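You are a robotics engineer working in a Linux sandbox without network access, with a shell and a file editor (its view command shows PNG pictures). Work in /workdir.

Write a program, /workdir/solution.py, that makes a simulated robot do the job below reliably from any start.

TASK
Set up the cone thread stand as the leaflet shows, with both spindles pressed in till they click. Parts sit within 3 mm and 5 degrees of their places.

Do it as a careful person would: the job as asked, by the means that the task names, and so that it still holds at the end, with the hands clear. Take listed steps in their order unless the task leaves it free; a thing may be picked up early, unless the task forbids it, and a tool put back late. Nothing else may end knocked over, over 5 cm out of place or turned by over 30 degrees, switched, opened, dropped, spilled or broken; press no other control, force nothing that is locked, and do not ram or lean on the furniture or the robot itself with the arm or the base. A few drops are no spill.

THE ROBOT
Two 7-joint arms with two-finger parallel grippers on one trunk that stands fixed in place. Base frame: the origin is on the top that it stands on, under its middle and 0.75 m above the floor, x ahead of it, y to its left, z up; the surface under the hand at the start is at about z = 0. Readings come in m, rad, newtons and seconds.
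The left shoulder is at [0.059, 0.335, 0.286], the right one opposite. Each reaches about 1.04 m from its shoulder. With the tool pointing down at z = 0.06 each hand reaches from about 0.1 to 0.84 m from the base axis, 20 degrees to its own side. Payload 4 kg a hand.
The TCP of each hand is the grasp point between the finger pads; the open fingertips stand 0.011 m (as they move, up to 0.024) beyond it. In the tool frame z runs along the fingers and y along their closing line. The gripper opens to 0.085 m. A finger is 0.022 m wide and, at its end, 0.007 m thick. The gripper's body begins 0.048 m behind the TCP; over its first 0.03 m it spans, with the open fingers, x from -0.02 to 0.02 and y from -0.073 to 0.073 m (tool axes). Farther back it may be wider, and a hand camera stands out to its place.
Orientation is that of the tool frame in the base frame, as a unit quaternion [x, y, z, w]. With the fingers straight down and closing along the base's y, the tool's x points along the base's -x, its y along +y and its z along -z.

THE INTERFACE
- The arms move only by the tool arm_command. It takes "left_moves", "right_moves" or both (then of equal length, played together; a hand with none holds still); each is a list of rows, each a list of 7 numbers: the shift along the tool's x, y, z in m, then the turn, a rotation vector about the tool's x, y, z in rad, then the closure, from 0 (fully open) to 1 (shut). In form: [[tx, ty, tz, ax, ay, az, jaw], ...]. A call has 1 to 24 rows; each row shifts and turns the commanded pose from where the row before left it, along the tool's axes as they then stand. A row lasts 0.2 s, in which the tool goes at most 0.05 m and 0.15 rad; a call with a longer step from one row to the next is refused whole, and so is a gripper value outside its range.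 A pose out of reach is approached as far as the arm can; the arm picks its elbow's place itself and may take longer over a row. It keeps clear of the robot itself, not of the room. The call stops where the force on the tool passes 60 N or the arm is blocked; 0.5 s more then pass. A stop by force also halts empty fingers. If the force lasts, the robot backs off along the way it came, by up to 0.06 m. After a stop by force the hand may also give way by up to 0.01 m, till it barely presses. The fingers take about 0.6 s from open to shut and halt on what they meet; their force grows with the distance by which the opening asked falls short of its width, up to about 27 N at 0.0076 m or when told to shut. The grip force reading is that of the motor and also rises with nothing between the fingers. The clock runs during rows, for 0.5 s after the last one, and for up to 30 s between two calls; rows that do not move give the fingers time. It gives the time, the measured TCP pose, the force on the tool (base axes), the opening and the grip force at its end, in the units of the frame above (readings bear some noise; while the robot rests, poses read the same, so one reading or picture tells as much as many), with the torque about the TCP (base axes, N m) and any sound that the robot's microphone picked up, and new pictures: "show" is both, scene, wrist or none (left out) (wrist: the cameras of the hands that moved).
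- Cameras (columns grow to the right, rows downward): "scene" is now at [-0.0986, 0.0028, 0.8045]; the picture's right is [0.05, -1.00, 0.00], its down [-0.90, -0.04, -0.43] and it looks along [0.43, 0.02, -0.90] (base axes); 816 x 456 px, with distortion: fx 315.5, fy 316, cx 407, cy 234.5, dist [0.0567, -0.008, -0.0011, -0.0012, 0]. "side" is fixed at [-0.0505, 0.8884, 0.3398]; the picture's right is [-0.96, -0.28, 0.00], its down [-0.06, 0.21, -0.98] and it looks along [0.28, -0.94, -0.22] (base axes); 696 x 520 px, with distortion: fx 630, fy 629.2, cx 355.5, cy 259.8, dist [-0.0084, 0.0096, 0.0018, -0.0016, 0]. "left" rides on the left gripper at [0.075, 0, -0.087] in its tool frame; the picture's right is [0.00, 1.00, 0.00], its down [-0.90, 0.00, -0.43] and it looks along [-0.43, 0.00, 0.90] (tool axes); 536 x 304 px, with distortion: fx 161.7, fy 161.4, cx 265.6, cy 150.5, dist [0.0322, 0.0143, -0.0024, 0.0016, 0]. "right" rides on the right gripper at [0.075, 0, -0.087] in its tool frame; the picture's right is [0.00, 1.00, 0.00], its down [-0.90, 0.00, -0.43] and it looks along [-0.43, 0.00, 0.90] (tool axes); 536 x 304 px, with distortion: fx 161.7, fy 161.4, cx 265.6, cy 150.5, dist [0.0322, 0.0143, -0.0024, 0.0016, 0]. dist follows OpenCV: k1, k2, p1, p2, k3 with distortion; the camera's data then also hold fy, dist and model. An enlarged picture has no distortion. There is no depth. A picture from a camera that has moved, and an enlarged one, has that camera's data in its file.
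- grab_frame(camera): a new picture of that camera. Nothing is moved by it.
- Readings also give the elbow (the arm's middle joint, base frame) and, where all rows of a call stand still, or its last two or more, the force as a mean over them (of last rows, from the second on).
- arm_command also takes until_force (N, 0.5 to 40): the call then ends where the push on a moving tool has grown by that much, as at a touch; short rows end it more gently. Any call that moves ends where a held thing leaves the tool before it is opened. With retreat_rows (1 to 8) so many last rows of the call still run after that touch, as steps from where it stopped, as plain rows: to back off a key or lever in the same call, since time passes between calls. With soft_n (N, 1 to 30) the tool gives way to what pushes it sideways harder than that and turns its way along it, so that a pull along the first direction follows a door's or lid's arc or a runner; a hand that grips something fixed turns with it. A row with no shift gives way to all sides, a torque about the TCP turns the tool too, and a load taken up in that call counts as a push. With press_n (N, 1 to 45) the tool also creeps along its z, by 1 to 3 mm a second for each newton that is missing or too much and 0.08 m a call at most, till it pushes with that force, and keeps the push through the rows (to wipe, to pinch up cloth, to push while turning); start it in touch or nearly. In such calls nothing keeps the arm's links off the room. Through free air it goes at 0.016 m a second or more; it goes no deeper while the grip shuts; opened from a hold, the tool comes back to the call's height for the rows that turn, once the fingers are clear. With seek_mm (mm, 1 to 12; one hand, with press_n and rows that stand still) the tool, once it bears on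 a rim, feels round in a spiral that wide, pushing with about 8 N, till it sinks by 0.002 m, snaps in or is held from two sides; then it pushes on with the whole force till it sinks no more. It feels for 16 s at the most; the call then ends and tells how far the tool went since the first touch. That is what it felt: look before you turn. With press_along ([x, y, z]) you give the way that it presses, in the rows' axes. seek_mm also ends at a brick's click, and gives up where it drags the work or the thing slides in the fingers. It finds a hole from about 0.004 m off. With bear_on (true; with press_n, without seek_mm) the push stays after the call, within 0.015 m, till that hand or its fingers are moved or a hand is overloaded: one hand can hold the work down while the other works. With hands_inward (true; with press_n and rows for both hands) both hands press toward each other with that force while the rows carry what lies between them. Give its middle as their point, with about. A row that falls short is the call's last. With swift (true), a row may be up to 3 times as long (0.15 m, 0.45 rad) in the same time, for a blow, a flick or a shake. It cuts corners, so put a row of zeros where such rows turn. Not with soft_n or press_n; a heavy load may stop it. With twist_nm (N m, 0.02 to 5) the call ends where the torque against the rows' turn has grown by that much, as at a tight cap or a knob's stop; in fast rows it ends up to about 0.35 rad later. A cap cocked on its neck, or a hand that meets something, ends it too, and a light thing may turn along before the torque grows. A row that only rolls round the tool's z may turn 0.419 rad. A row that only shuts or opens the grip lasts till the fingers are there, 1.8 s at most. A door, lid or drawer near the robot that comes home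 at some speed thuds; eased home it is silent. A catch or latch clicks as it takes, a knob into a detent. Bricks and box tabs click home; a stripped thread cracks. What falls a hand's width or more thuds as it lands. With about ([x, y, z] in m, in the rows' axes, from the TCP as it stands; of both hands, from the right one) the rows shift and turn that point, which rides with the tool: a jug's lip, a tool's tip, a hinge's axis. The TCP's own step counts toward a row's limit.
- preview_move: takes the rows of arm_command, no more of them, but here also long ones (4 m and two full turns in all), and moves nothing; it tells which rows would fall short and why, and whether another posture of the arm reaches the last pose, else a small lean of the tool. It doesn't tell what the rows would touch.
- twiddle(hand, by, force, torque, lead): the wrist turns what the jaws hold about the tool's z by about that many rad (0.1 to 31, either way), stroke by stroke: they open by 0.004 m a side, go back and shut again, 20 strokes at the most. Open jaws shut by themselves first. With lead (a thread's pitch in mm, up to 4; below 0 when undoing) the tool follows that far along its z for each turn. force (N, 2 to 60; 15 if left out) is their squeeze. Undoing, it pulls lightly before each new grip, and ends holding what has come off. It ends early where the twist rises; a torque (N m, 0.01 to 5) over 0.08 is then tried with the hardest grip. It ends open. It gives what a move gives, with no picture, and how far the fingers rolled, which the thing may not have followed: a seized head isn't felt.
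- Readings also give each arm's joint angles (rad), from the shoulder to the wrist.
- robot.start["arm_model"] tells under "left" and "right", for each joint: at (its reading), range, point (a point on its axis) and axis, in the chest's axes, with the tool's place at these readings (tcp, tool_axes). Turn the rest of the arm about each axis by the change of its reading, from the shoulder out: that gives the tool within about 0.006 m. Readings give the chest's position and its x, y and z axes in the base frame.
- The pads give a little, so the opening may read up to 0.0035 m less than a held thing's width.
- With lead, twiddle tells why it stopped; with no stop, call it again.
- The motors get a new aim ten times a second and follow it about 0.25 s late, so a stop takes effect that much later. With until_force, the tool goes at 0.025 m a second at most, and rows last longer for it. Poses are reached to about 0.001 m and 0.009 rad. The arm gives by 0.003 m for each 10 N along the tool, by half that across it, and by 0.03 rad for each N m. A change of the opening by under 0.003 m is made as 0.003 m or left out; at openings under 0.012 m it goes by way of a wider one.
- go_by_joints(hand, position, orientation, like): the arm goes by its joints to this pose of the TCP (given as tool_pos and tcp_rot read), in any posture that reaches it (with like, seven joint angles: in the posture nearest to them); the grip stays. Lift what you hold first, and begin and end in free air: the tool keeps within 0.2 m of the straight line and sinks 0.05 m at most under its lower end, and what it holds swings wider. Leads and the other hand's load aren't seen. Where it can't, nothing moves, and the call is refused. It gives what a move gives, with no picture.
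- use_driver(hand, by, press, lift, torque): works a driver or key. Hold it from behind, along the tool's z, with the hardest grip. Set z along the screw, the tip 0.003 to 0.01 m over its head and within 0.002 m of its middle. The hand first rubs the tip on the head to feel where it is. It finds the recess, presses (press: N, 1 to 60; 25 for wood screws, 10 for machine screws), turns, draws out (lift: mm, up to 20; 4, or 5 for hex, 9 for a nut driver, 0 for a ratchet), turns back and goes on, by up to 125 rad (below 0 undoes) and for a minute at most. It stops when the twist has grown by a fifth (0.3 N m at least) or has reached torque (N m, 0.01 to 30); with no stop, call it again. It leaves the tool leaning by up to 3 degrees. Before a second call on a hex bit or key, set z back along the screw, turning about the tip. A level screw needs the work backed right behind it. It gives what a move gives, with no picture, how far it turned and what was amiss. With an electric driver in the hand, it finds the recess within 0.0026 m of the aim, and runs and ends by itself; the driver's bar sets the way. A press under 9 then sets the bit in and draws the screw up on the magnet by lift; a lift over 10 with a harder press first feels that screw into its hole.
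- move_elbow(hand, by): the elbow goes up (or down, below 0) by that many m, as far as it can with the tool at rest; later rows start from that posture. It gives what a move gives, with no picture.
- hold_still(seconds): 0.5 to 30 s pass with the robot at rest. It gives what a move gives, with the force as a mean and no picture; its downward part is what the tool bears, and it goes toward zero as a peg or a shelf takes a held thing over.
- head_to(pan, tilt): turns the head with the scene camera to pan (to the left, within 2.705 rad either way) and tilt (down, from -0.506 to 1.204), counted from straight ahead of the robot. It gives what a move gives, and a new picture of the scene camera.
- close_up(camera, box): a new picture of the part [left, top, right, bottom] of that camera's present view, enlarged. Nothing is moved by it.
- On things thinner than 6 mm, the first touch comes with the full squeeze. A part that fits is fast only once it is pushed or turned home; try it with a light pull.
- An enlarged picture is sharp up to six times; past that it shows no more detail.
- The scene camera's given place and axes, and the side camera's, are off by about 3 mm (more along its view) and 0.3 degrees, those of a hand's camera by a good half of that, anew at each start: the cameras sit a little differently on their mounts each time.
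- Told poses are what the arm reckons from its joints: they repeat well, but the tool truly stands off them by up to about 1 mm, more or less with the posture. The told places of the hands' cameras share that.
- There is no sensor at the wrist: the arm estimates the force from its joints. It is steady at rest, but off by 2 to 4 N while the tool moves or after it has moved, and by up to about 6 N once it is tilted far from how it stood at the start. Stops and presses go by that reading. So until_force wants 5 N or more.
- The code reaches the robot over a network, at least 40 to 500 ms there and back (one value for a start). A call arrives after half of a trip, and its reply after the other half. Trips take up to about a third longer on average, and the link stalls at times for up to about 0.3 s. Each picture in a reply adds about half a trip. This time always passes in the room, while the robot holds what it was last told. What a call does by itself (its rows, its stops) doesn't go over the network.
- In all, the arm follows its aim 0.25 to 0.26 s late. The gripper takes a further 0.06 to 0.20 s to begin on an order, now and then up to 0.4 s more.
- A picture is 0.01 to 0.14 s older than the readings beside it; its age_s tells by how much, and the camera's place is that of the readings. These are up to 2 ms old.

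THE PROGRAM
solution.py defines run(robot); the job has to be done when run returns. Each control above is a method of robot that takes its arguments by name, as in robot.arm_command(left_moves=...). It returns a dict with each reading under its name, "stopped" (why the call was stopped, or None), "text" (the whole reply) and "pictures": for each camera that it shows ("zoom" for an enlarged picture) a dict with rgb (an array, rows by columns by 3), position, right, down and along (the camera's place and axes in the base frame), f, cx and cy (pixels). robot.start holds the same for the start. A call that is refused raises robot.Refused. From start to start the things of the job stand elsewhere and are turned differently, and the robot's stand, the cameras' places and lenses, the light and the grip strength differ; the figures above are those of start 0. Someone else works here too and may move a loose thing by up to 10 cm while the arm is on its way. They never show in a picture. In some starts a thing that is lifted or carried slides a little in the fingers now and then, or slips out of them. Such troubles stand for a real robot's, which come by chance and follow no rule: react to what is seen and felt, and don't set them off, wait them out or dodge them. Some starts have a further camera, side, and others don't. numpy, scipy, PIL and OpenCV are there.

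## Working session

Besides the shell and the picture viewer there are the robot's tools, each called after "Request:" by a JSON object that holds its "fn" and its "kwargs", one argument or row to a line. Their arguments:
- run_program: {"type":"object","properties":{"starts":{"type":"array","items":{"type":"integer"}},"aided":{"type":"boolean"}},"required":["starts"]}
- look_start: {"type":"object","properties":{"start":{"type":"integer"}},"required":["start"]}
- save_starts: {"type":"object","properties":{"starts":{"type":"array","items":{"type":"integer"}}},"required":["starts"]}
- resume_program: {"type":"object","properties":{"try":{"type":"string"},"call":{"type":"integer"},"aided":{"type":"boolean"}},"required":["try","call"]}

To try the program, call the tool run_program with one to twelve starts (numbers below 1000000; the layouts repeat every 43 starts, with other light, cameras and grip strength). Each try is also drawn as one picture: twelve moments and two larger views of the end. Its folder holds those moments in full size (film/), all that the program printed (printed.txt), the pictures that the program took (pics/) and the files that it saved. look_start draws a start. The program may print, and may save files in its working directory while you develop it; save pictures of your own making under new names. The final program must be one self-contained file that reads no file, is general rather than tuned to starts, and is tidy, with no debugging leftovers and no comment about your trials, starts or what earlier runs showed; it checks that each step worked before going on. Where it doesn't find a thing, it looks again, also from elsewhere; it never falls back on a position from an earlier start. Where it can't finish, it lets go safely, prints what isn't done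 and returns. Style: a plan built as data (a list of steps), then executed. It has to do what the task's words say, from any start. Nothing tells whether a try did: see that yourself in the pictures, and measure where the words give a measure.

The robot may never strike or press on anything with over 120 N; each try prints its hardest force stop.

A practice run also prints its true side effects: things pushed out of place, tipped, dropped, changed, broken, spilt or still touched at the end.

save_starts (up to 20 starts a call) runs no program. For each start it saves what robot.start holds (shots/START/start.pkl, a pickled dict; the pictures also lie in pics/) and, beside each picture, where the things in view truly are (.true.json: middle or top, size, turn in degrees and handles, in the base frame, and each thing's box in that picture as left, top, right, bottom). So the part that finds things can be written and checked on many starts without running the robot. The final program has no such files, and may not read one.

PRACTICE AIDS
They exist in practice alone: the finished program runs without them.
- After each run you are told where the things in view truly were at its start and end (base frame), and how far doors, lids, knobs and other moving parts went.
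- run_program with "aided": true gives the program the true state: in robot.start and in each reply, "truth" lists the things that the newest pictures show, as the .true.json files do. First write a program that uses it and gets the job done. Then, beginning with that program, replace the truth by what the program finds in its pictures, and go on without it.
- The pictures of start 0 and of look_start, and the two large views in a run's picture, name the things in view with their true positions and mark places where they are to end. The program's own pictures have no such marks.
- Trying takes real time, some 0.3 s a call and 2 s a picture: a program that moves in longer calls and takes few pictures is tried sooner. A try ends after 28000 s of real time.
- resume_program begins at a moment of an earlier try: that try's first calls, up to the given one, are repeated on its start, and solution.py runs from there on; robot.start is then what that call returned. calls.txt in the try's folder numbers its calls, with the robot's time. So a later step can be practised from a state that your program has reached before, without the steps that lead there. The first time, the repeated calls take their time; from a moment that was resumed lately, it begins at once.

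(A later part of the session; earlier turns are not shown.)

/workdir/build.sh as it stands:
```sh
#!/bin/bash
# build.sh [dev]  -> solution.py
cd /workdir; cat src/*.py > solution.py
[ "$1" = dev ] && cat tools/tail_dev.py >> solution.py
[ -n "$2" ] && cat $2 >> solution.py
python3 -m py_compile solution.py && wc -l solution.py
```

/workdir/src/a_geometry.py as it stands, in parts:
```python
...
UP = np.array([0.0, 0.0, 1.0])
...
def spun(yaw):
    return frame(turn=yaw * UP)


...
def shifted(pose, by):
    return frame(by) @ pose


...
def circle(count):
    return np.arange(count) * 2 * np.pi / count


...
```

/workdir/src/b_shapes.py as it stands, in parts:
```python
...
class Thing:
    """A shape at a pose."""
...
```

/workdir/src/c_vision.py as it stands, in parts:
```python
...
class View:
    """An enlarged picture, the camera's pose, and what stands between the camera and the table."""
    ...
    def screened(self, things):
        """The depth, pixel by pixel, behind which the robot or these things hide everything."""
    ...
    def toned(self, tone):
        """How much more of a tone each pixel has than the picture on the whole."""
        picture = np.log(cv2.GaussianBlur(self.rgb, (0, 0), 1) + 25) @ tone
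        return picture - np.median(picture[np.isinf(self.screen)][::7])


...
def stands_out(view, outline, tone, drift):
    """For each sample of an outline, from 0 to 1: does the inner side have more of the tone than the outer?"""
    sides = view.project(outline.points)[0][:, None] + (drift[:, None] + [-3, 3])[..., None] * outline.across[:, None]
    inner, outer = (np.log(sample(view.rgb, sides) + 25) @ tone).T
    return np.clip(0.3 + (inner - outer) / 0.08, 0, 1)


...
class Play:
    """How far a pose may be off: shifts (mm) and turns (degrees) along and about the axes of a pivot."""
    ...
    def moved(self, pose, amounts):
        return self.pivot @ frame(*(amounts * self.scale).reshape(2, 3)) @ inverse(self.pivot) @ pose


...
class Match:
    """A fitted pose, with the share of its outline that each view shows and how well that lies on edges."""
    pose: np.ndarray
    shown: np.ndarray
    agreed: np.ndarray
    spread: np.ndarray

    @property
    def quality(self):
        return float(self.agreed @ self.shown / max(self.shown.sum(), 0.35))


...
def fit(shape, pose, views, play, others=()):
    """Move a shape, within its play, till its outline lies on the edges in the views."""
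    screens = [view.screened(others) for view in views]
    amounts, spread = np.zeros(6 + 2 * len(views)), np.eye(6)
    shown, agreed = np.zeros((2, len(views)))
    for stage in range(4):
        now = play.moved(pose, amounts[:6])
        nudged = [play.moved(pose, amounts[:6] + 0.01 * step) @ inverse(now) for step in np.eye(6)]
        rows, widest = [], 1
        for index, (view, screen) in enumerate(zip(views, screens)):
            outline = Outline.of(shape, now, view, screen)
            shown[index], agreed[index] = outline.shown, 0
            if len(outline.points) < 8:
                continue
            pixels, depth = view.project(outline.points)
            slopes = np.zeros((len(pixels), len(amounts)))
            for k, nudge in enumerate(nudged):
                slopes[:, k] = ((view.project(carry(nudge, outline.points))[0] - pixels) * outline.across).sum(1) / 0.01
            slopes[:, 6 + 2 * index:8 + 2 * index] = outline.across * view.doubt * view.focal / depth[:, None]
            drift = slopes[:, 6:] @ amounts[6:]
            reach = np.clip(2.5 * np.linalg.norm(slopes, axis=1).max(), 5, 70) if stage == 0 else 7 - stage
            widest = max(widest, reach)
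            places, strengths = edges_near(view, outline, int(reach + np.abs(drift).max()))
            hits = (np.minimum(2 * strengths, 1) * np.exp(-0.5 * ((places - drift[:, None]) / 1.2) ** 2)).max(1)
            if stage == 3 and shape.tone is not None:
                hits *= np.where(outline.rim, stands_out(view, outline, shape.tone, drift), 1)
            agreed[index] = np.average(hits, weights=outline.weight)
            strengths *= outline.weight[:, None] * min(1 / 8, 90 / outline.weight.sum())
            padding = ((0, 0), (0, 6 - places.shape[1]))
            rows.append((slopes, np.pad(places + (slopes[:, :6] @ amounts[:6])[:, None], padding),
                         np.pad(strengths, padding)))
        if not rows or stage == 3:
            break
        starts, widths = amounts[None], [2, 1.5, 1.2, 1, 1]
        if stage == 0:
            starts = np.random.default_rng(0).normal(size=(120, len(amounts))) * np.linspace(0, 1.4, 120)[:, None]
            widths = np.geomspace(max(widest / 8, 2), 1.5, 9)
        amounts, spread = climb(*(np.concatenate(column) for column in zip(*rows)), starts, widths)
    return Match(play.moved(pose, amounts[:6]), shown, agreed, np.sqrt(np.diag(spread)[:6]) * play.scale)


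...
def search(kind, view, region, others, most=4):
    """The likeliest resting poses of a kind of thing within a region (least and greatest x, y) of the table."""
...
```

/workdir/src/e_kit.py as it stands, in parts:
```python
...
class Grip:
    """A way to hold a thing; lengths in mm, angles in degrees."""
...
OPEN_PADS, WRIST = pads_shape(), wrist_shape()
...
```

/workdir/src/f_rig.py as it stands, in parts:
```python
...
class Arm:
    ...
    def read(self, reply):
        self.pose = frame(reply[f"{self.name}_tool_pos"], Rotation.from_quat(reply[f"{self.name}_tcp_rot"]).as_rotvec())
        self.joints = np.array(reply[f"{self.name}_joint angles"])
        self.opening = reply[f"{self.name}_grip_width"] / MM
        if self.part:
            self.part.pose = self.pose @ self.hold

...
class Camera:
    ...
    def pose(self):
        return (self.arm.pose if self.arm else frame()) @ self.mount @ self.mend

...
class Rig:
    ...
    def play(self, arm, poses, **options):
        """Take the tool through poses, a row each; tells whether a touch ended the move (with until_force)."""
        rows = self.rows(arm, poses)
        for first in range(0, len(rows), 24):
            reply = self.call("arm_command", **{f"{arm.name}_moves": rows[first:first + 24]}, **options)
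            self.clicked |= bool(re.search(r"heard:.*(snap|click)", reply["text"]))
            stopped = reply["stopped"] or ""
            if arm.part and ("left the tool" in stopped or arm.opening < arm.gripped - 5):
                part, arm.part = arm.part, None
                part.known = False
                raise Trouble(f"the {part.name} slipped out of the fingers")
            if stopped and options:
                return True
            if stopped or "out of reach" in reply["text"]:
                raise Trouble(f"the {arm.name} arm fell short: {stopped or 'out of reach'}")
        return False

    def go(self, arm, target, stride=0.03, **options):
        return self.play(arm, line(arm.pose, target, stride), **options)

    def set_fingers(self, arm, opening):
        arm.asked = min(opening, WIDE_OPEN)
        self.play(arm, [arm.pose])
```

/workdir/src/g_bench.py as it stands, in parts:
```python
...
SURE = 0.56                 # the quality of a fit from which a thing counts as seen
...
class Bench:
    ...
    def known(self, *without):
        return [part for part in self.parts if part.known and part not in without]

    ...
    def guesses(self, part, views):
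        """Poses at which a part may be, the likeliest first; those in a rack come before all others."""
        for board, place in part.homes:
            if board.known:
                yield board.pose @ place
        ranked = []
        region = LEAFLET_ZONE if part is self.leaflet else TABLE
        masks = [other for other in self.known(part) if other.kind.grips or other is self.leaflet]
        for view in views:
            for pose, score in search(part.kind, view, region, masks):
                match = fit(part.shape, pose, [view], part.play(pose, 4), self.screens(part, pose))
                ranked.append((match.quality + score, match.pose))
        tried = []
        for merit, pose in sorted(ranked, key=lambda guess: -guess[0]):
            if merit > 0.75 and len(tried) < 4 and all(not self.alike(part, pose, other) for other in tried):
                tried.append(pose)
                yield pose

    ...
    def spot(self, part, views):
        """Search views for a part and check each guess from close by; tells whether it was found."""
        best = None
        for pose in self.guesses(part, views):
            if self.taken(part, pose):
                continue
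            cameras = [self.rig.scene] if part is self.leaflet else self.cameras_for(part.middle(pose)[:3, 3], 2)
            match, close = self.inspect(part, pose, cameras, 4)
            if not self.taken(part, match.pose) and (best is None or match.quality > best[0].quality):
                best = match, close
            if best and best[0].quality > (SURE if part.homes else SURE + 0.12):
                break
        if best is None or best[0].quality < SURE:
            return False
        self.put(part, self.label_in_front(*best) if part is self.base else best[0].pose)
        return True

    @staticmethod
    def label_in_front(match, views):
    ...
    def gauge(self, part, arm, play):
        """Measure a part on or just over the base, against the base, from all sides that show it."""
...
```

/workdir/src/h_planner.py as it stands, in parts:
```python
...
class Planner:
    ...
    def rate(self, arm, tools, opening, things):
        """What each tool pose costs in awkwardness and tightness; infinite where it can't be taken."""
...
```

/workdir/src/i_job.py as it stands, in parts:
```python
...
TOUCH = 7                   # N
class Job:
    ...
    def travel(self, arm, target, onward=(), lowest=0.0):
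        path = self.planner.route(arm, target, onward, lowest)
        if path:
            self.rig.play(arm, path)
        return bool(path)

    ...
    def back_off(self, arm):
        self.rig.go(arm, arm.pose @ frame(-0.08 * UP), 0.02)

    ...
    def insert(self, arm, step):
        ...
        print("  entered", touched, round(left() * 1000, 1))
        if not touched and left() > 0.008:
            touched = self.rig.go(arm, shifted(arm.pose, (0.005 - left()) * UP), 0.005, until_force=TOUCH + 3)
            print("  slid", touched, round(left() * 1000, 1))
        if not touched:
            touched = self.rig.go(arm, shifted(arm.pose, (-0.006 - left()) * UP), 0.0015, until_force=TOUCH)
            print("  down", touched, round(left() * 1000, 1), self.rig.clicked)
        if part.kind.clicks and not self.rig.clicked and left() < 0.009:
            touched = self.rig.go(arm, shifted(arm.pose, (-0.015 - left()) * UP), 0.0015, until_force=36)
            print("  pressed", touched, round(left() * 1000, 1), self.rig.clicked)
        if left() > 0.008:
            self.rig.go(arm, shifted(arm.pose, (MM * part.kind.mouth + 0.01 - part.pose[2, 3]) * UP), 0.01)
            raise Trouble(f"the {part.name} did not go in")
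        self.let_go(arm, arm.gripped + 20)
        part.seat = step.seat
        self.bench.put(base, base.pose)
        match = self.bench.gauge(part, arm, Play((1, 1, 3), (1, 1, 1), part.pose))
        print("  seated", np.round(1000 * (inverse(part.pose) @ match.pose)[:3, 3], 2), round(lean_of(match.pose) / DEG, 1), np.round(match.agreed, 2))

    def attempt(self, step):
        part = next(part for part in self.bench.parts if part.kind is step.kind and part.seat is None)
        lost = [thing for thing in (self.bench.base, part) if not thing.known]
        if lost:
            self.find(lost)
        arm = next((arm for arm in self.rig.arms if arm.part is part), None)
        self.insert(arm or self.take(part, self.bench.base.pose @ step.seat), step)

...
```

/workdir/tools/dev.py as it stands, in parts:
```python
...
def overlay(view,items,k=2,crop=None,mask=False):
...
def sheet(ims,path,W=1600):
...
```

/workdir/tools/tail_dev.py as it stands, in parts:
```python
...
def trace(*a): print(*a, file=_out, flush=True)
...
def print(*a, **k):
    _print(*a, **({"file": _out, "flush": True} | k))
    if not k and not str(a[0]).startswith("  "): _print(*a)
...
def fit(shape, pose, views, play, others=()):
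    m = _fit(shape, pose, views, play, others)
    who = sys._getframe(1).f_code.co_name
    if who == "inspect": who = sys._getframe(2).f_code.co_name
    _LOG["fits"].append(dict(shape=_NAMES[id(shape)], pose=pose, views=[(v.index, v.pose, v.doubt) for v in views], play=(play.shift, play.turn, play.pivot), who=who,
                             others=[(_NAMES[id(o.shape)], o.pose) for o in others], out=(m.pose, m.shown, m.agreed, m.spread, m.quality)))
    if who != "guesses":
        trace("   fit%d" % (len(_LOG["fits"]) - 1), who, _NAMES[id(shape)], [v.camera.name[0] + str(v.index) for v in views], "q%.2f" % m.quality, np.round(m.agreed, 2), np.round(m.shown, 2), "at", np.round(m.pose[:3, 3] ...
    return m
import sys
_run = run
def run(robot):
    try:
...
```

Request:
{"fn": "run_program", "kwargs": {
  "starts": [1],
  "aided": true
}}

```text
start 1: the program ran to its end; ended at 228 s after 219 calls; force stops 0; side effects: none; picture: runs/011_start1/film.png
truly, at the start (base frame, m): thread stand base middle [0.313, -0.012, 0.017], turned -18.0 degrees; cone holder middle [0.295, 0.307, 0.027], turned -86.0 degrees; thread cone middle [0.251, -0.332, 0.051], turned 102.0 degrees; cone holder middle [0.217, 0.177, 0.027], turned -97.0 degrees; thread cone middle [0.287, -0.197, 0.051], turned 25.0 degrees; guide mast middle [0.36, -0.247, 0.121], turned -88.0 degrees; spindle middle [0.36, 0.285, 0.051], turned -90.0 degrees; spindle middle [0.36, 0.235, 0.051], turned -90.0 degrees; thread stand leaflet middle [0.551, -0.081, 0.133], turned -89.0 degrees; thread cone board middle [0.3, -0.248, 0.017], turned -88.0 degrees; spindle board middle [0.305, 0.235, 0.012], turned -90.0 degrees
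truly, at the end (base frame, m): thread stand base middle [0.313, -0.012, 0.017], turned -18.0 degrees; cone holder middle [0.295, 0.307, 0.027], turned -86.0 degrees; thread cone middle [0.251, -0.332, 0.051], turned 102.0 degrees; cone holder middle [0.217, 0.177, 0.027], turned -97.0 degrees; thread cone middle [0.287, -0.197, 0.051], turned 25.0 degrees; guide mast middle [0.36, -0.247, 0.121], turned -88.0 degrees; spindle middle [0.369, -0.03, 0.05], turned -153.0 degrees; spindle middle [0.258, 0.005, 0.05], turned -33.0 degrees; doll quilt middle [0.434, 0.464, 0.021], its own corners [[0.407, 0.5, 0.001], [0.343, 0.368, 0.013], [0.494, 0.375, 0.001], [0.448, 0.553, 0.005]], 28% lying open; thread cone board middle [0.3, -0.248, 0.017], turned -88.0 degrees; spindle board middle [0.305, 0.235, 0.012], turned -90.0 degrees
solution.py:1471: RuntimeWarning: overflow encountered in multiply
  _LOG["views"].append(dict(pic=p, cam=camera.name, pose=v.pose, doubt=v.doubt, call=self.n, screen=cv2.imencode(".png", np.clip(np.nan_to_num(v.screen, posinf=6.5) * 1e4, 0, 65000).astype(np.uint16))[1],
done: press the left spindle into the base
done: press the right spindle into the base
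slide a holder onto the left spindle: the holder is not where it was
slide a holder onto the left spindle: the holder is not where it was
slide a holder onto the left spindle: the holder is not where it was
slide a holder onto the left spindle: the holder is not where it was
slide a holder onto the left spindle: the holder is not where it was
slide a holder onto the left spindle: the holder is not where it was
slide a holder onto the left spindle: the holder is not where it was
not done: slide a holder onto the left spindle
```

```bash
cd /workdir && sed -i 's/np.clip(np.nan_to_num(v.screen, posinf=6.5) \* 1e4, 0, 65000)/(np.clip(v.screen, 0, 6.5) * 1e4)/' tools/tail_dev.py; cut -c1-250 runs/011_start1/trace.txt | head -120
```

```text
#1 preview_move ['every row is in reach']
#2 t=6 cpu=0 left 24 {} [0.3539, 0.3589, 0.3675] F [0.5, -1.1, 1.8] w 0.0851 q [-0.2, -0.0, -0.1, 1.7, 0.0, 1.5, 0.2]  
#3 t=7 cpu=0 left 3 {} [0.3497, 0.3701, 0.3697] F [1.5, -1.4, 0.4] w 0.0851 q [-0.3, -0.0, -0.1, 1.7, -0.0, 1.5, 0.2]  
   fit0 calibrate PADS ['l0'] q0.80 [0.8] [0.73] at [350.8 368.9 368.2] moved [ 1.1 -1.2 -1.5] lean 179.6
#5 preview_move ['every row is in reach']
#6 t=12 cpu=0 right 24 {} [0.3551, -0.366, 0.3675] F [-1.7, 1.4, -0.1] w 0.0851 q [-0.7, -0.0, -0.6, 1.7, 0.0, 1.5, 0.2]  
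#7 t=14 cpu=0 right 3 {} [0.3497, -0.3697, 0.3701] F [-1.5, 0.7, -0.3] w 0.0851 q [-0.7, -0.0, -0.5, 1.7, -0.0, 1.5, 0.2]  
   fit1 calibrate PADS ['r1'] q0.90 [0.9] [0.57] at [ 349.9 -368.6  374. ] moved [0.2 1.1 3.9] lean 179.9
#9 head_to []
   fit6 spot LEAFLET ['s3'] q0.94 [0.94] [1.] at [ 5.486e+02 -8.100e+01 -4.000e-01] moved [ 2.1 -0.2 -0.2] lean 0.2
   fit23 spot BASE ['s8', 'r9'] q0.78 [0.76 0.79] [1. 1.] at [313.3 -10.8  -0.9] moved [ 1.8  1.6 -0.7] lean 0.1
   fit40 spot SPINDLE_BOARD ['s10', 'l11'] q0.69 [0.69 0.69] [1. 1.] at [303.5 234.1  -1.2] moved [-1.8  1.6 -1. ] lean 0.1
   fit57 spot MAST_BOARD ['s12', 'r13'] q0.63 [0.64 0.61] [1. 1.] at [ 299.8 -247.2   -0.8] moved [ 0.5 -2.  -0.5] lean 0.2
   fit58 spot MAST_BOARD ['s14', 'r15'] q0.55 [0.55 0.55] [1. 1.] at [ 299.9 -247.5   -0.4] moved [-0.5  2.4 -0.6] lean 0.1
   fit59 spot MAST_BOARD ['s16', 'r17'] q0.42 [0.39 0.45] [1. 1.] at [ 301.8 -245.    -0. ] moved [ 9.7  1.5 -0. ] lean 0.0
   fit60 spot MAST_BOARD ['s18', 'r19'] q0.43 [0.41 0.46] [1. 1.] at [ 301.9 -244.9   -0. ] moved [ 9.   1.6 -0. ] lean 0.0
   fit61 spot MAST ['r20', 's21'] q0.57 [0.52 0.62] [1.   0.95] at [ 357.6 -243.6    3.3] moved [-2.3  2.  -3.8] lean 0.4
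   fit62 spot SPINDLE ['l22', 's23'] q0.72 [0.71 0.73] [1. 1.] at [358.7 234.2   5. ] moved [ 0.2  0.2 -1.8] lean 0.1
   fit63 spot SPINDLE ['l24', 's25'] q0.77 [0.84 0.69] [1. 1.] at [356.6 282.3   6. ] moved [-1.9 -1.8 -0.7] lean 2.2
   fit80 spot RED_CONE ['s26', 'r27'] q0.68 [0.65 0.72] [1. 1.] at [ 249.5 -330.6    6.1] moved [ 1.9 -2.7  3.3] lean 0.2
   fit97 spot BLUE_CONE ['s28', 'r29'] q0.65 [0.65 0.64] [1.   0.91] at [ 285.6 -195.1    5.9] moved [1.5 0.8 3.2] lean 0.3
   fit114 spot HOLDER ['s30', 'l31'] q0.75 [0.68 0.81] [1. 1.] at [293.4 306.    4.1] moved [0.4 0.  0.4] lean 0.2
   fit131 spot HOLDER ['s32', 'l33'] q0.78 [0.75 0.82] [1. 1.] at [215.1 175.7   4.5] moved [ 0.8 -4.1  1.4] lean 1.2
#42 t=54 cpu=34 left 1 {} [0.3498, 0.37, 0.3696] F [1.6, -1.6, 0.5] w 0.0376 q [-0.3, -0.0, -0.1, 1.7, -0.0, 1.5, 0.2]  
#43 preview_move ['every row is in reach']
#44 t=57 cpu=34 left 12 {} [0.3718, 0.2112, 0.1787] F [-1.4, -0.4, 1.4] w 0.0376 q [0.2, 0.4, -0.4, 1.9, 0.3, 1.2, 0.3]  
   fit132 follow SPINDLE ['l34'] q0.77 [0.77] [1.] at [358.3 236.    5.5] moved [-0.4  1.7  0.6] lean 0.2
#46 t=58 cpu=34 left 1 {} [0.3717, 0.2137, 0.1789] F [-1.2, -1.7, 1.2] w 0.0376 q [0.2, 0.4, -0.4, 1.9, 0.3, 1.2, 0.3]  
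#47 t=60 cpu=34 left 9 {'until_force': 7} [0.3664, 0.2232, 0.1371] F [0.1, -1.6, -0.9] w 0.0376 q [0.2, 0.5, -0.4, 2.0, 0.3, 1.0, 0.3]  
   fit133 follow SPINDLE ['l35'] q0.72 [0.72] [1.] at [358.3 236.1   6.1] moved [0.  0.1 0.6] lean 0.5
#49 t=61 cpu=35 left 1 {} [0.3666, 0.2231, 0.1372] F [0.1, -1.6, -1.1] w 0.0376 q [0.2, 0.5, -0.4, 2.0, 0.3, 1.0, 0.3]  
#50 t=64 cpu=35 left 9 {'until_force': 7} [0.3607, 0.2333, 0.0938] F [-0.1, -1.2, 0.2] w 0.0376 q [0.2, 0.5, -0.3, 2.0, 0.4, 0.9, 0.2]  
   fit134 follow SPINDLE ['l36'] q0.66 [0.66] [1.] at [358.7 236.3   6.5] moved [0.4 0.3 0.4] lean 0.4
#52 t=65 cpu=35 left 1 {} [0.3608, 0.2332, 0.0941] F [0.0, -1.2, 0.5] w 0.008 q [0.2, 0.5, -0.3, 2.0, 0.4, 0.9, 0.2]  
#53 t=66 cpu=35 left 3 {} [0.361, 0.2325, 0.1259] F [0.8, -0.8, -1.4] w 0.008 q [0.2, 0.5, -0.4, 2.0, 0.4, 1.0, 0.3]  
#54 preview_move ['every row is in reach']
#55 t=70 cpu=35 left 14 {} [0.2616, 0.0062, 0.1519] F [1.4, -1.3, -1.0] w 0.008 q [0.6, 0.5, -0.3, 1.8, -0.1, 1.0, -0.9]  
   fit135 follow BASE ['l37'] q0.88 [0.88] [0.66] at [312.1 -12.1  -1.2] moved [-1.2 -1.3 -0.3] lean 0.1
#57 t=72 cpu=35 left 8 {'until_force': 7} [0.2595, 0.0058, 0.1128] F [-0.2, -0.8, 0.2] w 0.008 q [0.6, 0.6, -0.3, 1.8, -0.0, 0.9, -0.9]  
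   fit136 register BASE ['l38'] q0.63 [0.9] [0.24] at [312.8 -12.1  -1.3] moved [ 0.7 -0.1 -0.1] lean 0.1
   fit137 register BASE ['s39'] q0.81 [0.81] [0.62] at [311.4 -11.2  -6.8] moved [-0.7  0.9 -5.6] lean 0.1
   fit138 register BASE ['r40'] q0.85 [0.85] [0.48] at [312.3  -9.4  -1.9] moved [ 0.2  2.7 -0.7] lean 0.2
   fit139 gauge SPINDLE ['l38', 's39', 'r40'] q0.78 [0.85 0.69 0.81] [0.53 0.5  0.52] at [256.8   6.1  25.9] moved [ 0.6 -0.1  0.7] lean 0.5
  align spindle [-0.13 -0.37 -2.91] 0.6 [0.85 0.69 0.81] [0.53 0.5  0.52] [0.41 0.36 0.45]
#61 t=73 cpu=35 left 1 {'until_force': 7} [0.2609, 0.0054, 0.1104] F [-0.9, -0.1, 1.0] w 0.008 q [0.6, 0.6, -0.3, 1.8, -0.0, 0.9, -0.8]  
   fit140 register BASE ['l41'] q0.60 [0.87] [0.24] at [312.5 -12.3  -1.4] moved [ 0.4 -0.2 -0.2] lean 0.1
   fit141 register BASE ['s42'] q0.81 [0.81] [0.59] at [312.6 -12.   -2.5] moved [ 0.5  0.1 -1.4] lean 0.1
   fit142 register BASE ['r43'] q0.83 [0.83] [0.5] at [312.3  -9.8  -1.5] moved [ 0.2  2.3 -0.4] lean 0.2
   fit143 gauge SPINDLE ['l41', 's42', 'r43'] q0.75 [0.87 0.58 0.77] [0.53 0.45 0.52] at [256.7   5.9  23.4] moved [-0.5  0.2 -0.1] lean 0.3
  align spindle [ 0.01 -0.15 -0.45] 0.15 [0.87 0.58 0.77] [0.53 0.45 0.52] [0.41 0.36 0.44]
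#65 t=76 cpu=35 left 6 {'until_force': 7} [0.2604, 0.0057, 0.1016] F [-0.5, -1.7, -0.8] w 0.008 q [0.6, 0.6, -0.3, 1.8, -0.0, 0.9, -0.8]  
  entered False 8.7
#66 t=76 cpu=35 left 1 {'until_force': 10} [0.2608, 0.005, 0.098] F [0.2, -1.3, -0.7] w 0.008 q [0.6, 0.6, -0.3, 1.8, -0.0, 0.9, -0.8]  
  slid False 5.1
#67 t=78 cpu=35 left 8 {'until_force': 7} [0.2608, 0.0051, 0.0942] F [0.0, -1.1, 0.7] w 0.008 q [0.6, 0.6, -0.3, 1.8, -0.0, 0.9, -0.8] stopped in row 7 (left hand): the force on the tool changed by as much as was asked; the c 
  down True 1.3 False
#68 t=81 cpu=35 left 11 {'until_force': 36} [0.2607, 0.0052, 0.0876] F [-2.0, 1.4, 21.3] w 0.008 q [0.6, 0.6, -0.3, 1.9, -0.0, 0.9, -0.8]  ['heard: snap']
  pressed False -5.3 True
#69 t=82 cpu=35 left 1 {} [0.2606, 0.0054, 0.0875] F [0.0, -2.6, -0.4] w 0.0277 q [0.6, 0.6, -0.3, 1.9, -0.0, 0.9, -0.8]  
#70 t=84 cpu=35 left 4 {} [0.2826, 0.0041, 0.1553] F [0.7, -0.2, -0.8] w 0.0277 q [0.6, 0.5, -0.3, 1.7, -0.1, 1.1, -0.8]  
   fit144 register BASE ['l44'] q0.66 [0.87] [0.27] at [312.4 -12.3  -1.1] moved [ 0.4 -0.2  0.1] lean 0.1
   fit145 register BASE ['s45'] q0.79 [0.79] [0.75] at [ 3.119e+02 -1.190e+01 -2.000e-01] moved [-0.2  0.1  0.9] lean 0.1
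   fit146 register BASE ['r46'] q0.84 [0.84] [0.52] at [312.3  -9.4  -2. ] moved [ 0.2  2.7 -0.8] lean 0.2
   fit147 gauge SPINDLE ['l44', 's45', 'r46'] q0.74 [0.83 0.63 0.77] [1. 1. 1.] at [256.6   5.8   6.3] moved [-0.1  0.   0.3] lean 0.3
  seated [-0.08 -0.01  0.33] 0.3 [0.83 0.63 0.77]
done: press the left spindle into the base
#74 t=86 cpu=36 left 1 {} [0.2823, 0.0042, 0.1548] F [0.6, -0.1, -0.9] w 0.0376 q [0.6, 0.5, -0.3, 1.7, -0.1, 1.1, -0.8]  
#75 preview_move ['every row is in reach']
#76 t=89 cpu=36 left 12 {} [0.3858, 0.2997, 0.1795] F [-0.1, -0.5, 1.3] w 0.0376 q [-0.1, 0.4, -0.0, 1.9, -0.1, 1.2, -0.4]  
   fit148 follow SPINDLE ['l47'] q0.79 [0.79] [1.] at [357.  282.9   7.7] moved [0.4 0.6 1.8] lean 2.5
#78 t=90 cpu=36 left 1 {} [0.3858, 0.2994, 0.1794] F [-0.8, -1.4, 2.0] w 0.0376 q [-0.1, 0.4, -0.0, 1.9, -0.1, 1.2, -0.4]  
#79 t=93 cpu=36 left 9 {'until_force': 7} [0.3744, 0.2931, 0.1379] F [0.9, 0.3, 0.7] w 0.0376 q [-0.1, 0.5, -0.1, 1.9, -0.1, 1.0, -0.4]  
   fit149 follow SPINDLE ['l48'] q0.78 [0.78] [1.] at [357.2 283.3   8.9] moved [0.2 0.4 1.1] lean 2.7
#81 t=94 cpu=36 left 1 {} [0.3745, 0.293, 0.1381] F [1.5, 0.2, 1.2] w 0.0376 q [-0.1, 0.5, -0.1, 1.9, -0.2, 1.0, -0.4]  
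#82 t=96 cpu=36 left 9 {'until_force': 7} [0.364, 0.2874, 0.0964] F [0.6, -1.9, 1.1] w 0.0376 q [-0.1, 0.5, -0.1, 2.0, -0.2, 0.9, -0.4]  
   fit150 follow SPINDLE ['l49'] q0.69 [0.69] [1.] at [357.1 283.3   8.5] moved [-0.2  0.  -0.3] lean 2.9
#84 t=97 cpu=36 left 1 {} [0.364, 0.2872, 0.0964] F [0.2, -1.8, 0.9] w 0.008 q [-0.1, 0.5, -0.1, 2.0, -0.2, 0.9, -0.4]  
#85 t=99 cpu=36 left 3 {} [0.3643, 0.2869, 0.1288] F [0.2, -0.4, 0.4] w 0.008 q [-0.1, 0.5, -0.1, 2.0, -0.2, 1.0, -0.4]  
#86 preview_move ['every row is in reach']
#87 t=102 cpu=36 left 16 {} [0.3701, -0.0317, 0.1529] F [-0.9, -1.6, 1.4] w 0.008 q [0.6, 0.8, -0.3, 1.3, 0.2, 1.3, -0.4]  
   fit151 follow BASE ['l50'] q0.86 [0.86] [0.84] at [312.  -11.7  -1.4] moved [-0.1  0.3 -0.2] lean 0.1
#89 t=105 cpu=36 left 8 {'until_force': 7} [0.3708, -0.0323, 0.1138] F [-0.5, -2.3, -0.6] w 0.008 q [0.6, 0.8, -0.3, 1.4, 0.2, 1.2, -0.4]  
   fit152 register BASE ['l51'] q0.87 [0.87] [0.54] at [312.7 -12.   -1.1] moved [ 0.6 -0.3  0.3] lean 0.1
   fit153 register BASE ['s52'] q0.86 [0.86] [0.63] at [312.2 -11.9  -2.1] moved [ 0.2 -0.2 -0.7] lean 0.2
   fit154 register BASE ['r53'] q0.85 [0.85] [0.53] at [312.5  -9.   -2.3] moved [ 0.5  2.8 -0.9] lean 0.4
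   fit155 gauge SPINDLE ['l51', 's52', 'r53'] q0.70 [0.82 0.5  0.78] [0.56 0.49 0.51] at [369.4 -31.3  24.2] moved [ 1.6 -1.4 -1.5] lean 2.5
  align spindle [-1.99  1.75 -1.17] 2.64 [0.82 0.5  0.78] [0.56 0.49 0.51] [0.52 0.34 0.53]
#93 t=106 cpu=37 left 3 {'until_force': 7} [0.3728, -0.0322, 0.1124] F [-1.2, -2.4, -0.8] w 0.008 q [0.6, 0.8, -0.3, 1.3, 0.2, 1.3, -0.4]  
   fit156 register BASE ['l54'] q0.88 [0.88] [0.55] at [312.4 -12.   -1.1] moved [ 0.3 -0.3  0.3] lean 0.1
   fit157 register BASE ['s55'] q0.86 [0.86] [0.63] at [311.9 -11.7  -1.4] moved [-0.1  0.1  0.1] lean 0.2
   fit158 register BASE ['r56'] q0.85 [0.85] [0.52] at [312.5  -8.8  -2.5] moved [ 0.5  3.  -1.1] lean 0.3
   fit159 gauge SPINDLE ['l54', 's55', 'r56'] q0.70 [0.79 0.52 0.79] [0.54 0.52 0.48] at [368.1 -29.3  22.9] moved [-0.   0.2 -0. ] lean 0.3
  align spindle [-0.67 -0.28  0.09] 0.41 [0.79 0.52 0.79] [0.54 0.52 0.48] [0.56 0.36 0.53]
#97 t=108 cpu=37 left 1 {'until_force': 7} [0.3729, -0.0322, 0.1126] F [-0.3, -1.7, -1.1] w 0.008 q [0.6, 0.8, -0.3, 1.3, 0.2, 1.3, -0.4]  
   fit160 register BASE ['l57'] q0.88 [0.88] [0.55] at [312.6 -11.8  -1.1] moved [ 0.6 -0.   0.3] lean 0.1
   fit161 register BASE ['s58'] q0.87 [0.87] [0.63] at [312.  -11.7  -1.4] moved [-0.1  0.1  0.1] lean 0.1
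   fit162 register BASE ['r59'] q0.83 [0.83] [0.54] at [312.4  -9.3  -1.8] moved [ 0.4  2.4 -0.4] lean 0.2
   fit163 gauge SPINDLE ['l57', 's58', 'r59'] q0.66 [0.81 0.41 0.76] [0.54 0.52 0.48] at [367.4 -29.3  23. ] moved [-0.1 -0.  -0.1] lean 0.0
  align spindle [ 0.06 -0.28 -0.02] 0.08 [0.81 0.41 0.76] [0.54 0.52 0.48] [0.59 0.37 0.54]
#101 t=110 cpu=37 left 6 {'until_force': 7} [0.373, -0.033, 0.1039] F [-0.1, -2.0, -1.1] w 0.008 q [0.6, 0.9, -0.3, 1.3, 0.2, 1.3, -0.4]  
  entered False 8.8
#102 t=111 cpu=37 left 1 {'until_force': 10} [0.373, -0.0329, 0.1001] F [1.1, -2.0, -1.0] w 0.008 q [0.6, 0.9, -0.3, 1.3, 0.2, 1.3, -0.4]  
  slid False 5.0
#103 t=112 cpu=37 left 8 {'until_force': 7} [0.3727, -0.0328, 0.0965] F [0.0, -1.1, 0.2] w 0.008 q [0.6, 0.9, -0.3, 1.3, 0.2, 1.3, -0.4] stopped in row 6 (left hand): the force on the tool changed by as much as was asked; the c 
  down True 1.4 False
#104 t=115 cpu=37 left 11 {'until_force': 36} [0.3744, -0.034, 0.087] F [-0.1, -0.3, 12.7] w 0.008 q [0.6, 0.9, -0.3, 1.3, 0.2, 1.3, -0.4]  ['heard: snap']
  pressed False -8.0 True
#105 t=117 cpu=37 left 1 {} [0.374, -0.0335, 0.087] F [0.2, -1.9, -1.3] w 0.0277 q [0.6, 0.9, -0.3, 1.3, 0.2, 1.3, -0.4]  
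#106 t=119 cpu=37 left 4 {} [0.3939, -0.0458, 0.1568] F [0.8, -2.3, -0.5] w 0.0277 q [0.6, 0.8, -0.3, 1.2, 0.1, 1.5, -0.4]  
   fit164 register BASE ['l60'] q0.86 [0.86] [0.59] at [312.4 -11.7  -1.7] moved [ 0.4  0.1 -0.3] lean 0.3
   fit165 register BASE ['s61'] q0.86 [0.86] [0.65] at [311.9 -11.7  -1.3] moved [-0.1  0.1  0.1] lean 0.1
   fit166 register BASE ['r62'] q0.82 [0.82] [0.57] at [312.5  -9.1  -2.2] moved [ 0.5  2.6 -0.7] lean 0.3
   fit167 gauge SPINDLE ['l60', 's61', 'r62'] q0.71 [0.78 0.64 0.73] [1. 1. 1.] at [367.4 -29.6   6.3] moved [-0.  -0.1  0.9] lean 0.2
  seated [-0.   -0.1   0.86] 0.2 [0.78 0.64 0.73]
done: press the right spindle into the base
#110 t=121 cpu=38 left 1 {} [0.394, -0.0456, 0.1563] F [1.0, -2.4, -0.3] w 0.0635 q [0.6, 0.8, -0.3, 1.2, 0.1, 1.5, -0.4]  
#111 preview_move ['every row is in reach']
#112 t=124 cpu=38 left 13 {} [0.3446, 0.3058, 0.1125] F [-0.5, 0.1, 0.1] w 0.0635 q [-0.0, 0.6, -0.1, 1.8, 0.0, 1.2, -0.1]  
   fit168 follow HOLDER ['l63'] q0.70 [0.7] [1.] at [294.1 306.8   7.4] moved [0.7 0.8 3.3] lean 0.3
#114 t=125 cpu=38 left 1 {} [0.3438, 0.3069, 0.1136] F [-0.5, -0.8, 0.3] w 0.0635 q [-0.0, 0.6, -0.1, 1.8, 0.0, 1.2, -0.1]  
```

```bash
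cd /workdir && cat >> tools/dev.py <<'E'
class Log:
    def __init__(s,run):
        s.dir=sorted(glob.glob(f'/workdir/runs/{run}*'))[-1] if '_' in str(run) else sorted(glob.glob(f'/workdir/runs/*_start{run}'))[-1]
        s.L=pickle.load(open(s.dir+'/log.pkl','rb'));s.fits=s.L['fits']
    def view(s,i,pose=None,doubt=None):
        e=s.L['views'][i];p=dict(e['pic']);p['rgb']=cv2.imdecode(p['rgb'],1)
        v=View(e['cam'],p,e['pose'] if pose is None else pose,e['doubt'] if doubt is None else doubt)
        sc=cv2.imdecode(e['screen'],-1).astype(np.float32)/1e4;v.screen=np.where(sc>6.4,np.inf,sc).astype(np.float32);return v
    def shape(s,n): return OPEN_PADS if n=='PADS' else globals()[n].shape
    def case(s,i):
        f=s.fits[i];return s.shape(f['shape']),f['pose'],[s.view(*v) for v in f['views']],Play(*f['play']),[Thing(s.shape(n),p) for n,p in f['others']]
    def draw(s,i,k=1,refit=False,crop=None):
        sh,p,vs,pl,ot=s.case(i);out=fit(sh,p,vs,pl,ot) if refit else None
        if refit: print(i,out.quality,out.agreed,out.shown,(out.pose-p)[:3,3]*1000)
        ims=[]
        for v in vs:
            v.screen=v.screened(ot);ims.append(overlay(v,[(sh,out.pose if refit else s.fits[i]['out'][0],(255,0,255))],k,crop,mask=True))
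        return ims
E
cat > tools/sf.py <<'E'
# sf.py START|RUN_start fit indices... -> /tmp/o.png
exec(open('/workdir/tools/dev.py').read())
L=Log(sys.argv[1]);ims=[]
for a in sys.argv[2:]:
    if a[0]=='v': ims.append(L.view(int(a[1:])).rgb.astype(np.uint8))
    else: ims+=L.draw(int(a.rstrip('r')),refit=a.endswith('r'))
sheet([cv2.resize(i,(530,300),interpolation=cv2.INTER_AREA) if i.shape[1]>540 else i[:, :530] for i in ims],'/tmp/o.png')
E
grep -n "follow HOLDER" runs/011_start1/trace.txt | head -4 | cut -c1-200; python3 tools/sf.py 1 168 169 170 61 57 143
```

```text
119:   fit168 follow HOLDER ['l63'] q0.70 [0.7] [1.] at [294.1 306.8   7.4] moved [0.7 0.8 3.3] lean 0.3
122:   fit169 follow HOLDER ['l64'] q0.70 [0.7] [1.] at [293.4 306.6   7.3] moved [-0.7 -0.2 -0.1] lean 0.2
125:   fit170 follow HOLDER ['l65'] q0.50 [0.5] [0.84] at [293.8 306.9   7.6] moved [0.4 0.3 0.3] lean 0.1
131:   fit188 follow HOLDER ['l72'] q0.69 [0.69] [1.] at [293.9 306.7   7.8] moved [-0.2 -0.7  0.3] lean 0.4
```

View /tmp/o.png

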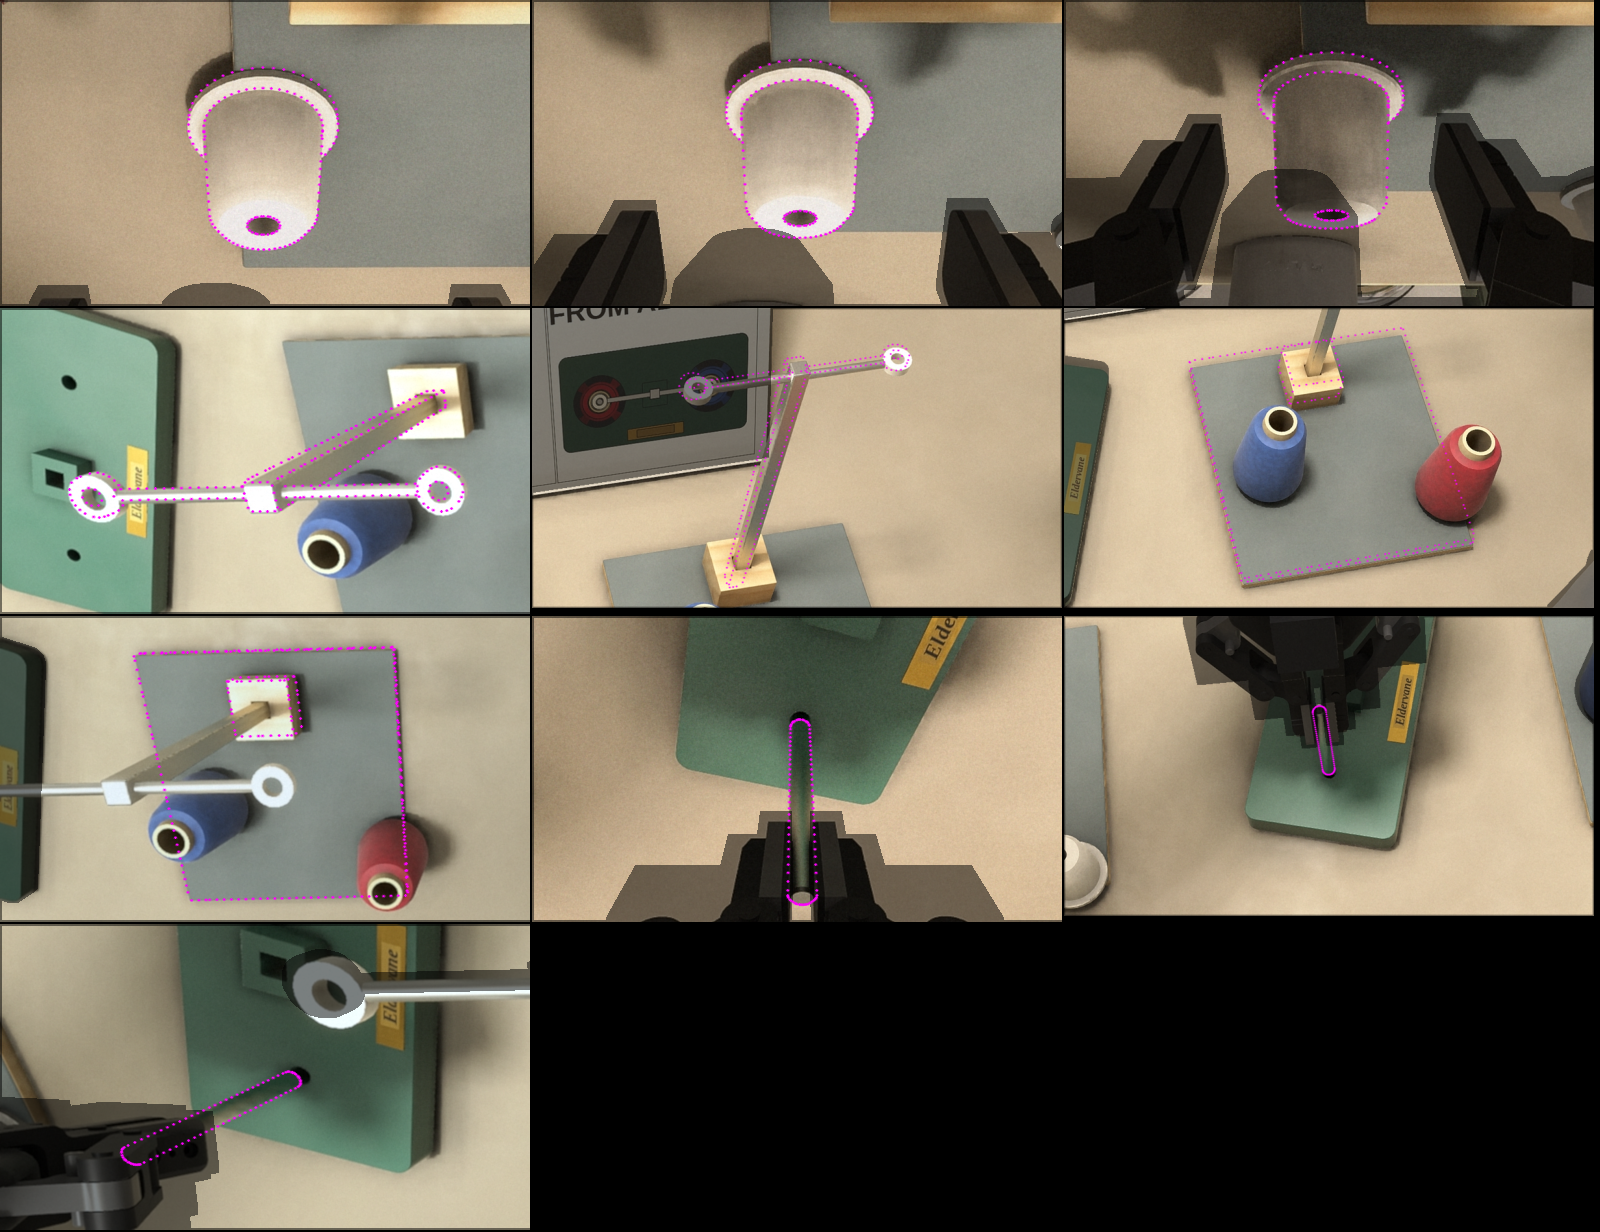

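```bash
cd /workdir && python3 - <<'E'
import re
def sub(f,a,b,n=1):
    s=open(f).read();assert a in s,(f,a);open(f,'w').write(s.replace(a,b) if n==0 else s.replace(a,b,n))
c='src/c_vision.py'
sub(c,'''    """A fitted pose, with the share of its outline that each view shows and how well that lies on edges."""
    pose: np.ndarray
    shown: np.ndarray
    agreed: np.ndarray
    spread: np.ndarray

    @property
    def quality(self):
        return float(self.agreed @ self.shown / max(self.shown.sum(), 0.35))
''','''    """A fitted pose and its spread. For each view: the share of the outline that it shows, how much of that lies
    on edges, and how much on edges with the thing's own tone inside."""
    pose: np.ndarray
    spread: np.ndarray
    shown: np.ndarray
    agreed: np.ndarray
    toned: np.ndarray

    @property
    def quality(self):
        return float(self.agreed @ self.shown / max(self.shown.sum(), 0.15))

    @property
    def likeness(self):
        return float(self.toned @ self.shown / max(self.shown.sum(), 0.4))
''')
sub(c,"shown, agreed = np.zeros((2, len(views)))","shown, agreed, toned = np.zeros((3, len(views)))")
sub(c,"shown[index], agreed[index] = outline.shown, 0","shown[index], agreed[index], toned[index] = outline.shown, 0, 0")
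sub(c,'''            if stage == 3 and shape.tone is not None:
                hits *= np.where(outline.rim, stands_out(view, outline, shape.tone, drift), 1)
            agreed[index] = np.average(hits, weights=outline.weight)
''','''            agreed[index] = np.average(hits, weights=outline.weight)
            toned[index] = np.average(hits * stands_out(view, outline, shape.tone, drift), weights=outline.weight)
''')
sub(c,'''    sides = view.project''','''    if tone is None:
        return 1
    sides = view.project''')
sub(c,"return np.clip(0.3 + (inner - outer) / 0.08, 0, 1)","return np.where(outline.rim, np.clip(0.3 + (inner - outer) / 0.08, 0, 1), 1)")
sub(c,"Match(play.moved(pose, amounts[:6]), shown, agreed, np.sqrt(np.diag(spread)[:6]) * play.scale)","Match(play.moved(pose, amounts[:6]), np.sqrt(np.diag(spread)[:6]) * play.scale, shown, agreed, toned)")
g='src/g_bench.py'
sub(g,"match.quality + score","match.likeness + score")
sub(g,"match.quality > best[0].quality","match.likeness > best[0].likeness")
sub(g,"if best and best[0].quality >","if best and best[0].likeness >")
sub(g,"best[0].quality < SURE","best[0].likeness < SURE")
sub('src/f_rig.py','''        return True

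    def play''','''        return "every row is in reach" in reply["text"]

    def play''')
j='src/i_job.py'
sub(j,"(-0.015 - left()) * UP), 0.0015, until_force=36)","(-0.006 - left()) * UP), 0.0015, until_force=25)")
sub(j,'''        match = self.bench.gauge(part, arm, Play((1, 1, 3)''','''        if part.kind.clicks and not self.rig.clicked:
            self.press(arm, part)
        match = self.bench.gauge(part, arm, Play((1, 1, 3)''')
sub(j,'''    def attempt(self''','''    def press(self, arm, part):
        """Press a spindle home with the shut fingertips."""
        tools = part.pose @ np.array([spun(angle) for angle in circle(24)]) @ Grip(86.5, 0, 0, ()).pose(0)
        costs = self.planner.rate(arm, tools, 0, self.bench.known(part))
        self.rig.set_fingers(arm, 0)
        for tool in tools[np.argsort(costs)][:min(8, np.isfinite(costs).sum())]:
            if self.travel(arm, shifted(tool, 0.03 * UP), [tool]):
                self.rig.go(arm, shifted(tool, 0.004 * UP), 0.005, until_force=TOUCH)
                self.rig.go(arm, shifted(tool, -0.02 * UP), 0.002, until_force=40)
                print("  fingertips", self.rig.clicked)
                self.back_off(arm)
                return

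    def attempt(self''')
sub('tools/tail_dev.py','''"q%.2f" % m.quality,''','''"q%.2f/%.2f" % (m.quality, m.likeness),''')
sub('tools/tail_dev.py','import sys\n','import sys\nnp.set_printoptions(suppress=True)\n')
E
cat > tools/tr.py <<'E'
# compact trace: tr.py START [-v]
import sys,glob,re
for a in sys.argv[1:]:
    if a[0]=='-': continue
    d=sorted(glob.glob(f'/workdir/runs/{a}*' if '_' in a else f'/workdir/runs/*_start{a}'))[-1];print('==',d[14:])
    for l in open(d+'/trace.txt'):
        l=re.sub(r'\s+',' ',l).strip().replace('[ ','[')
        if l.startswith('fit'):
            q=float(re.search(r' q([\d.]+)',l).group(1))
            if q<0.6 or '-f' in sys.argv: print('  ',l[:170])
        elif l.startswith('#'):
            if ('preview' in l and 'every row' not in l) or 'out of reach' in l or '-m' in sys.argv or re.search('heard: (?!snap)',l) or ('stopped' in l and 'as much as was asked' not in l): print('  ',l[:330])
        elif not l.startswith('done') and ('-q' not in sys.argv or not re.match('align|entered|slid |down|pressed|seated',l)): print(l[:170])
E
./build.sh dev
```

```text
1517 solution.py
```

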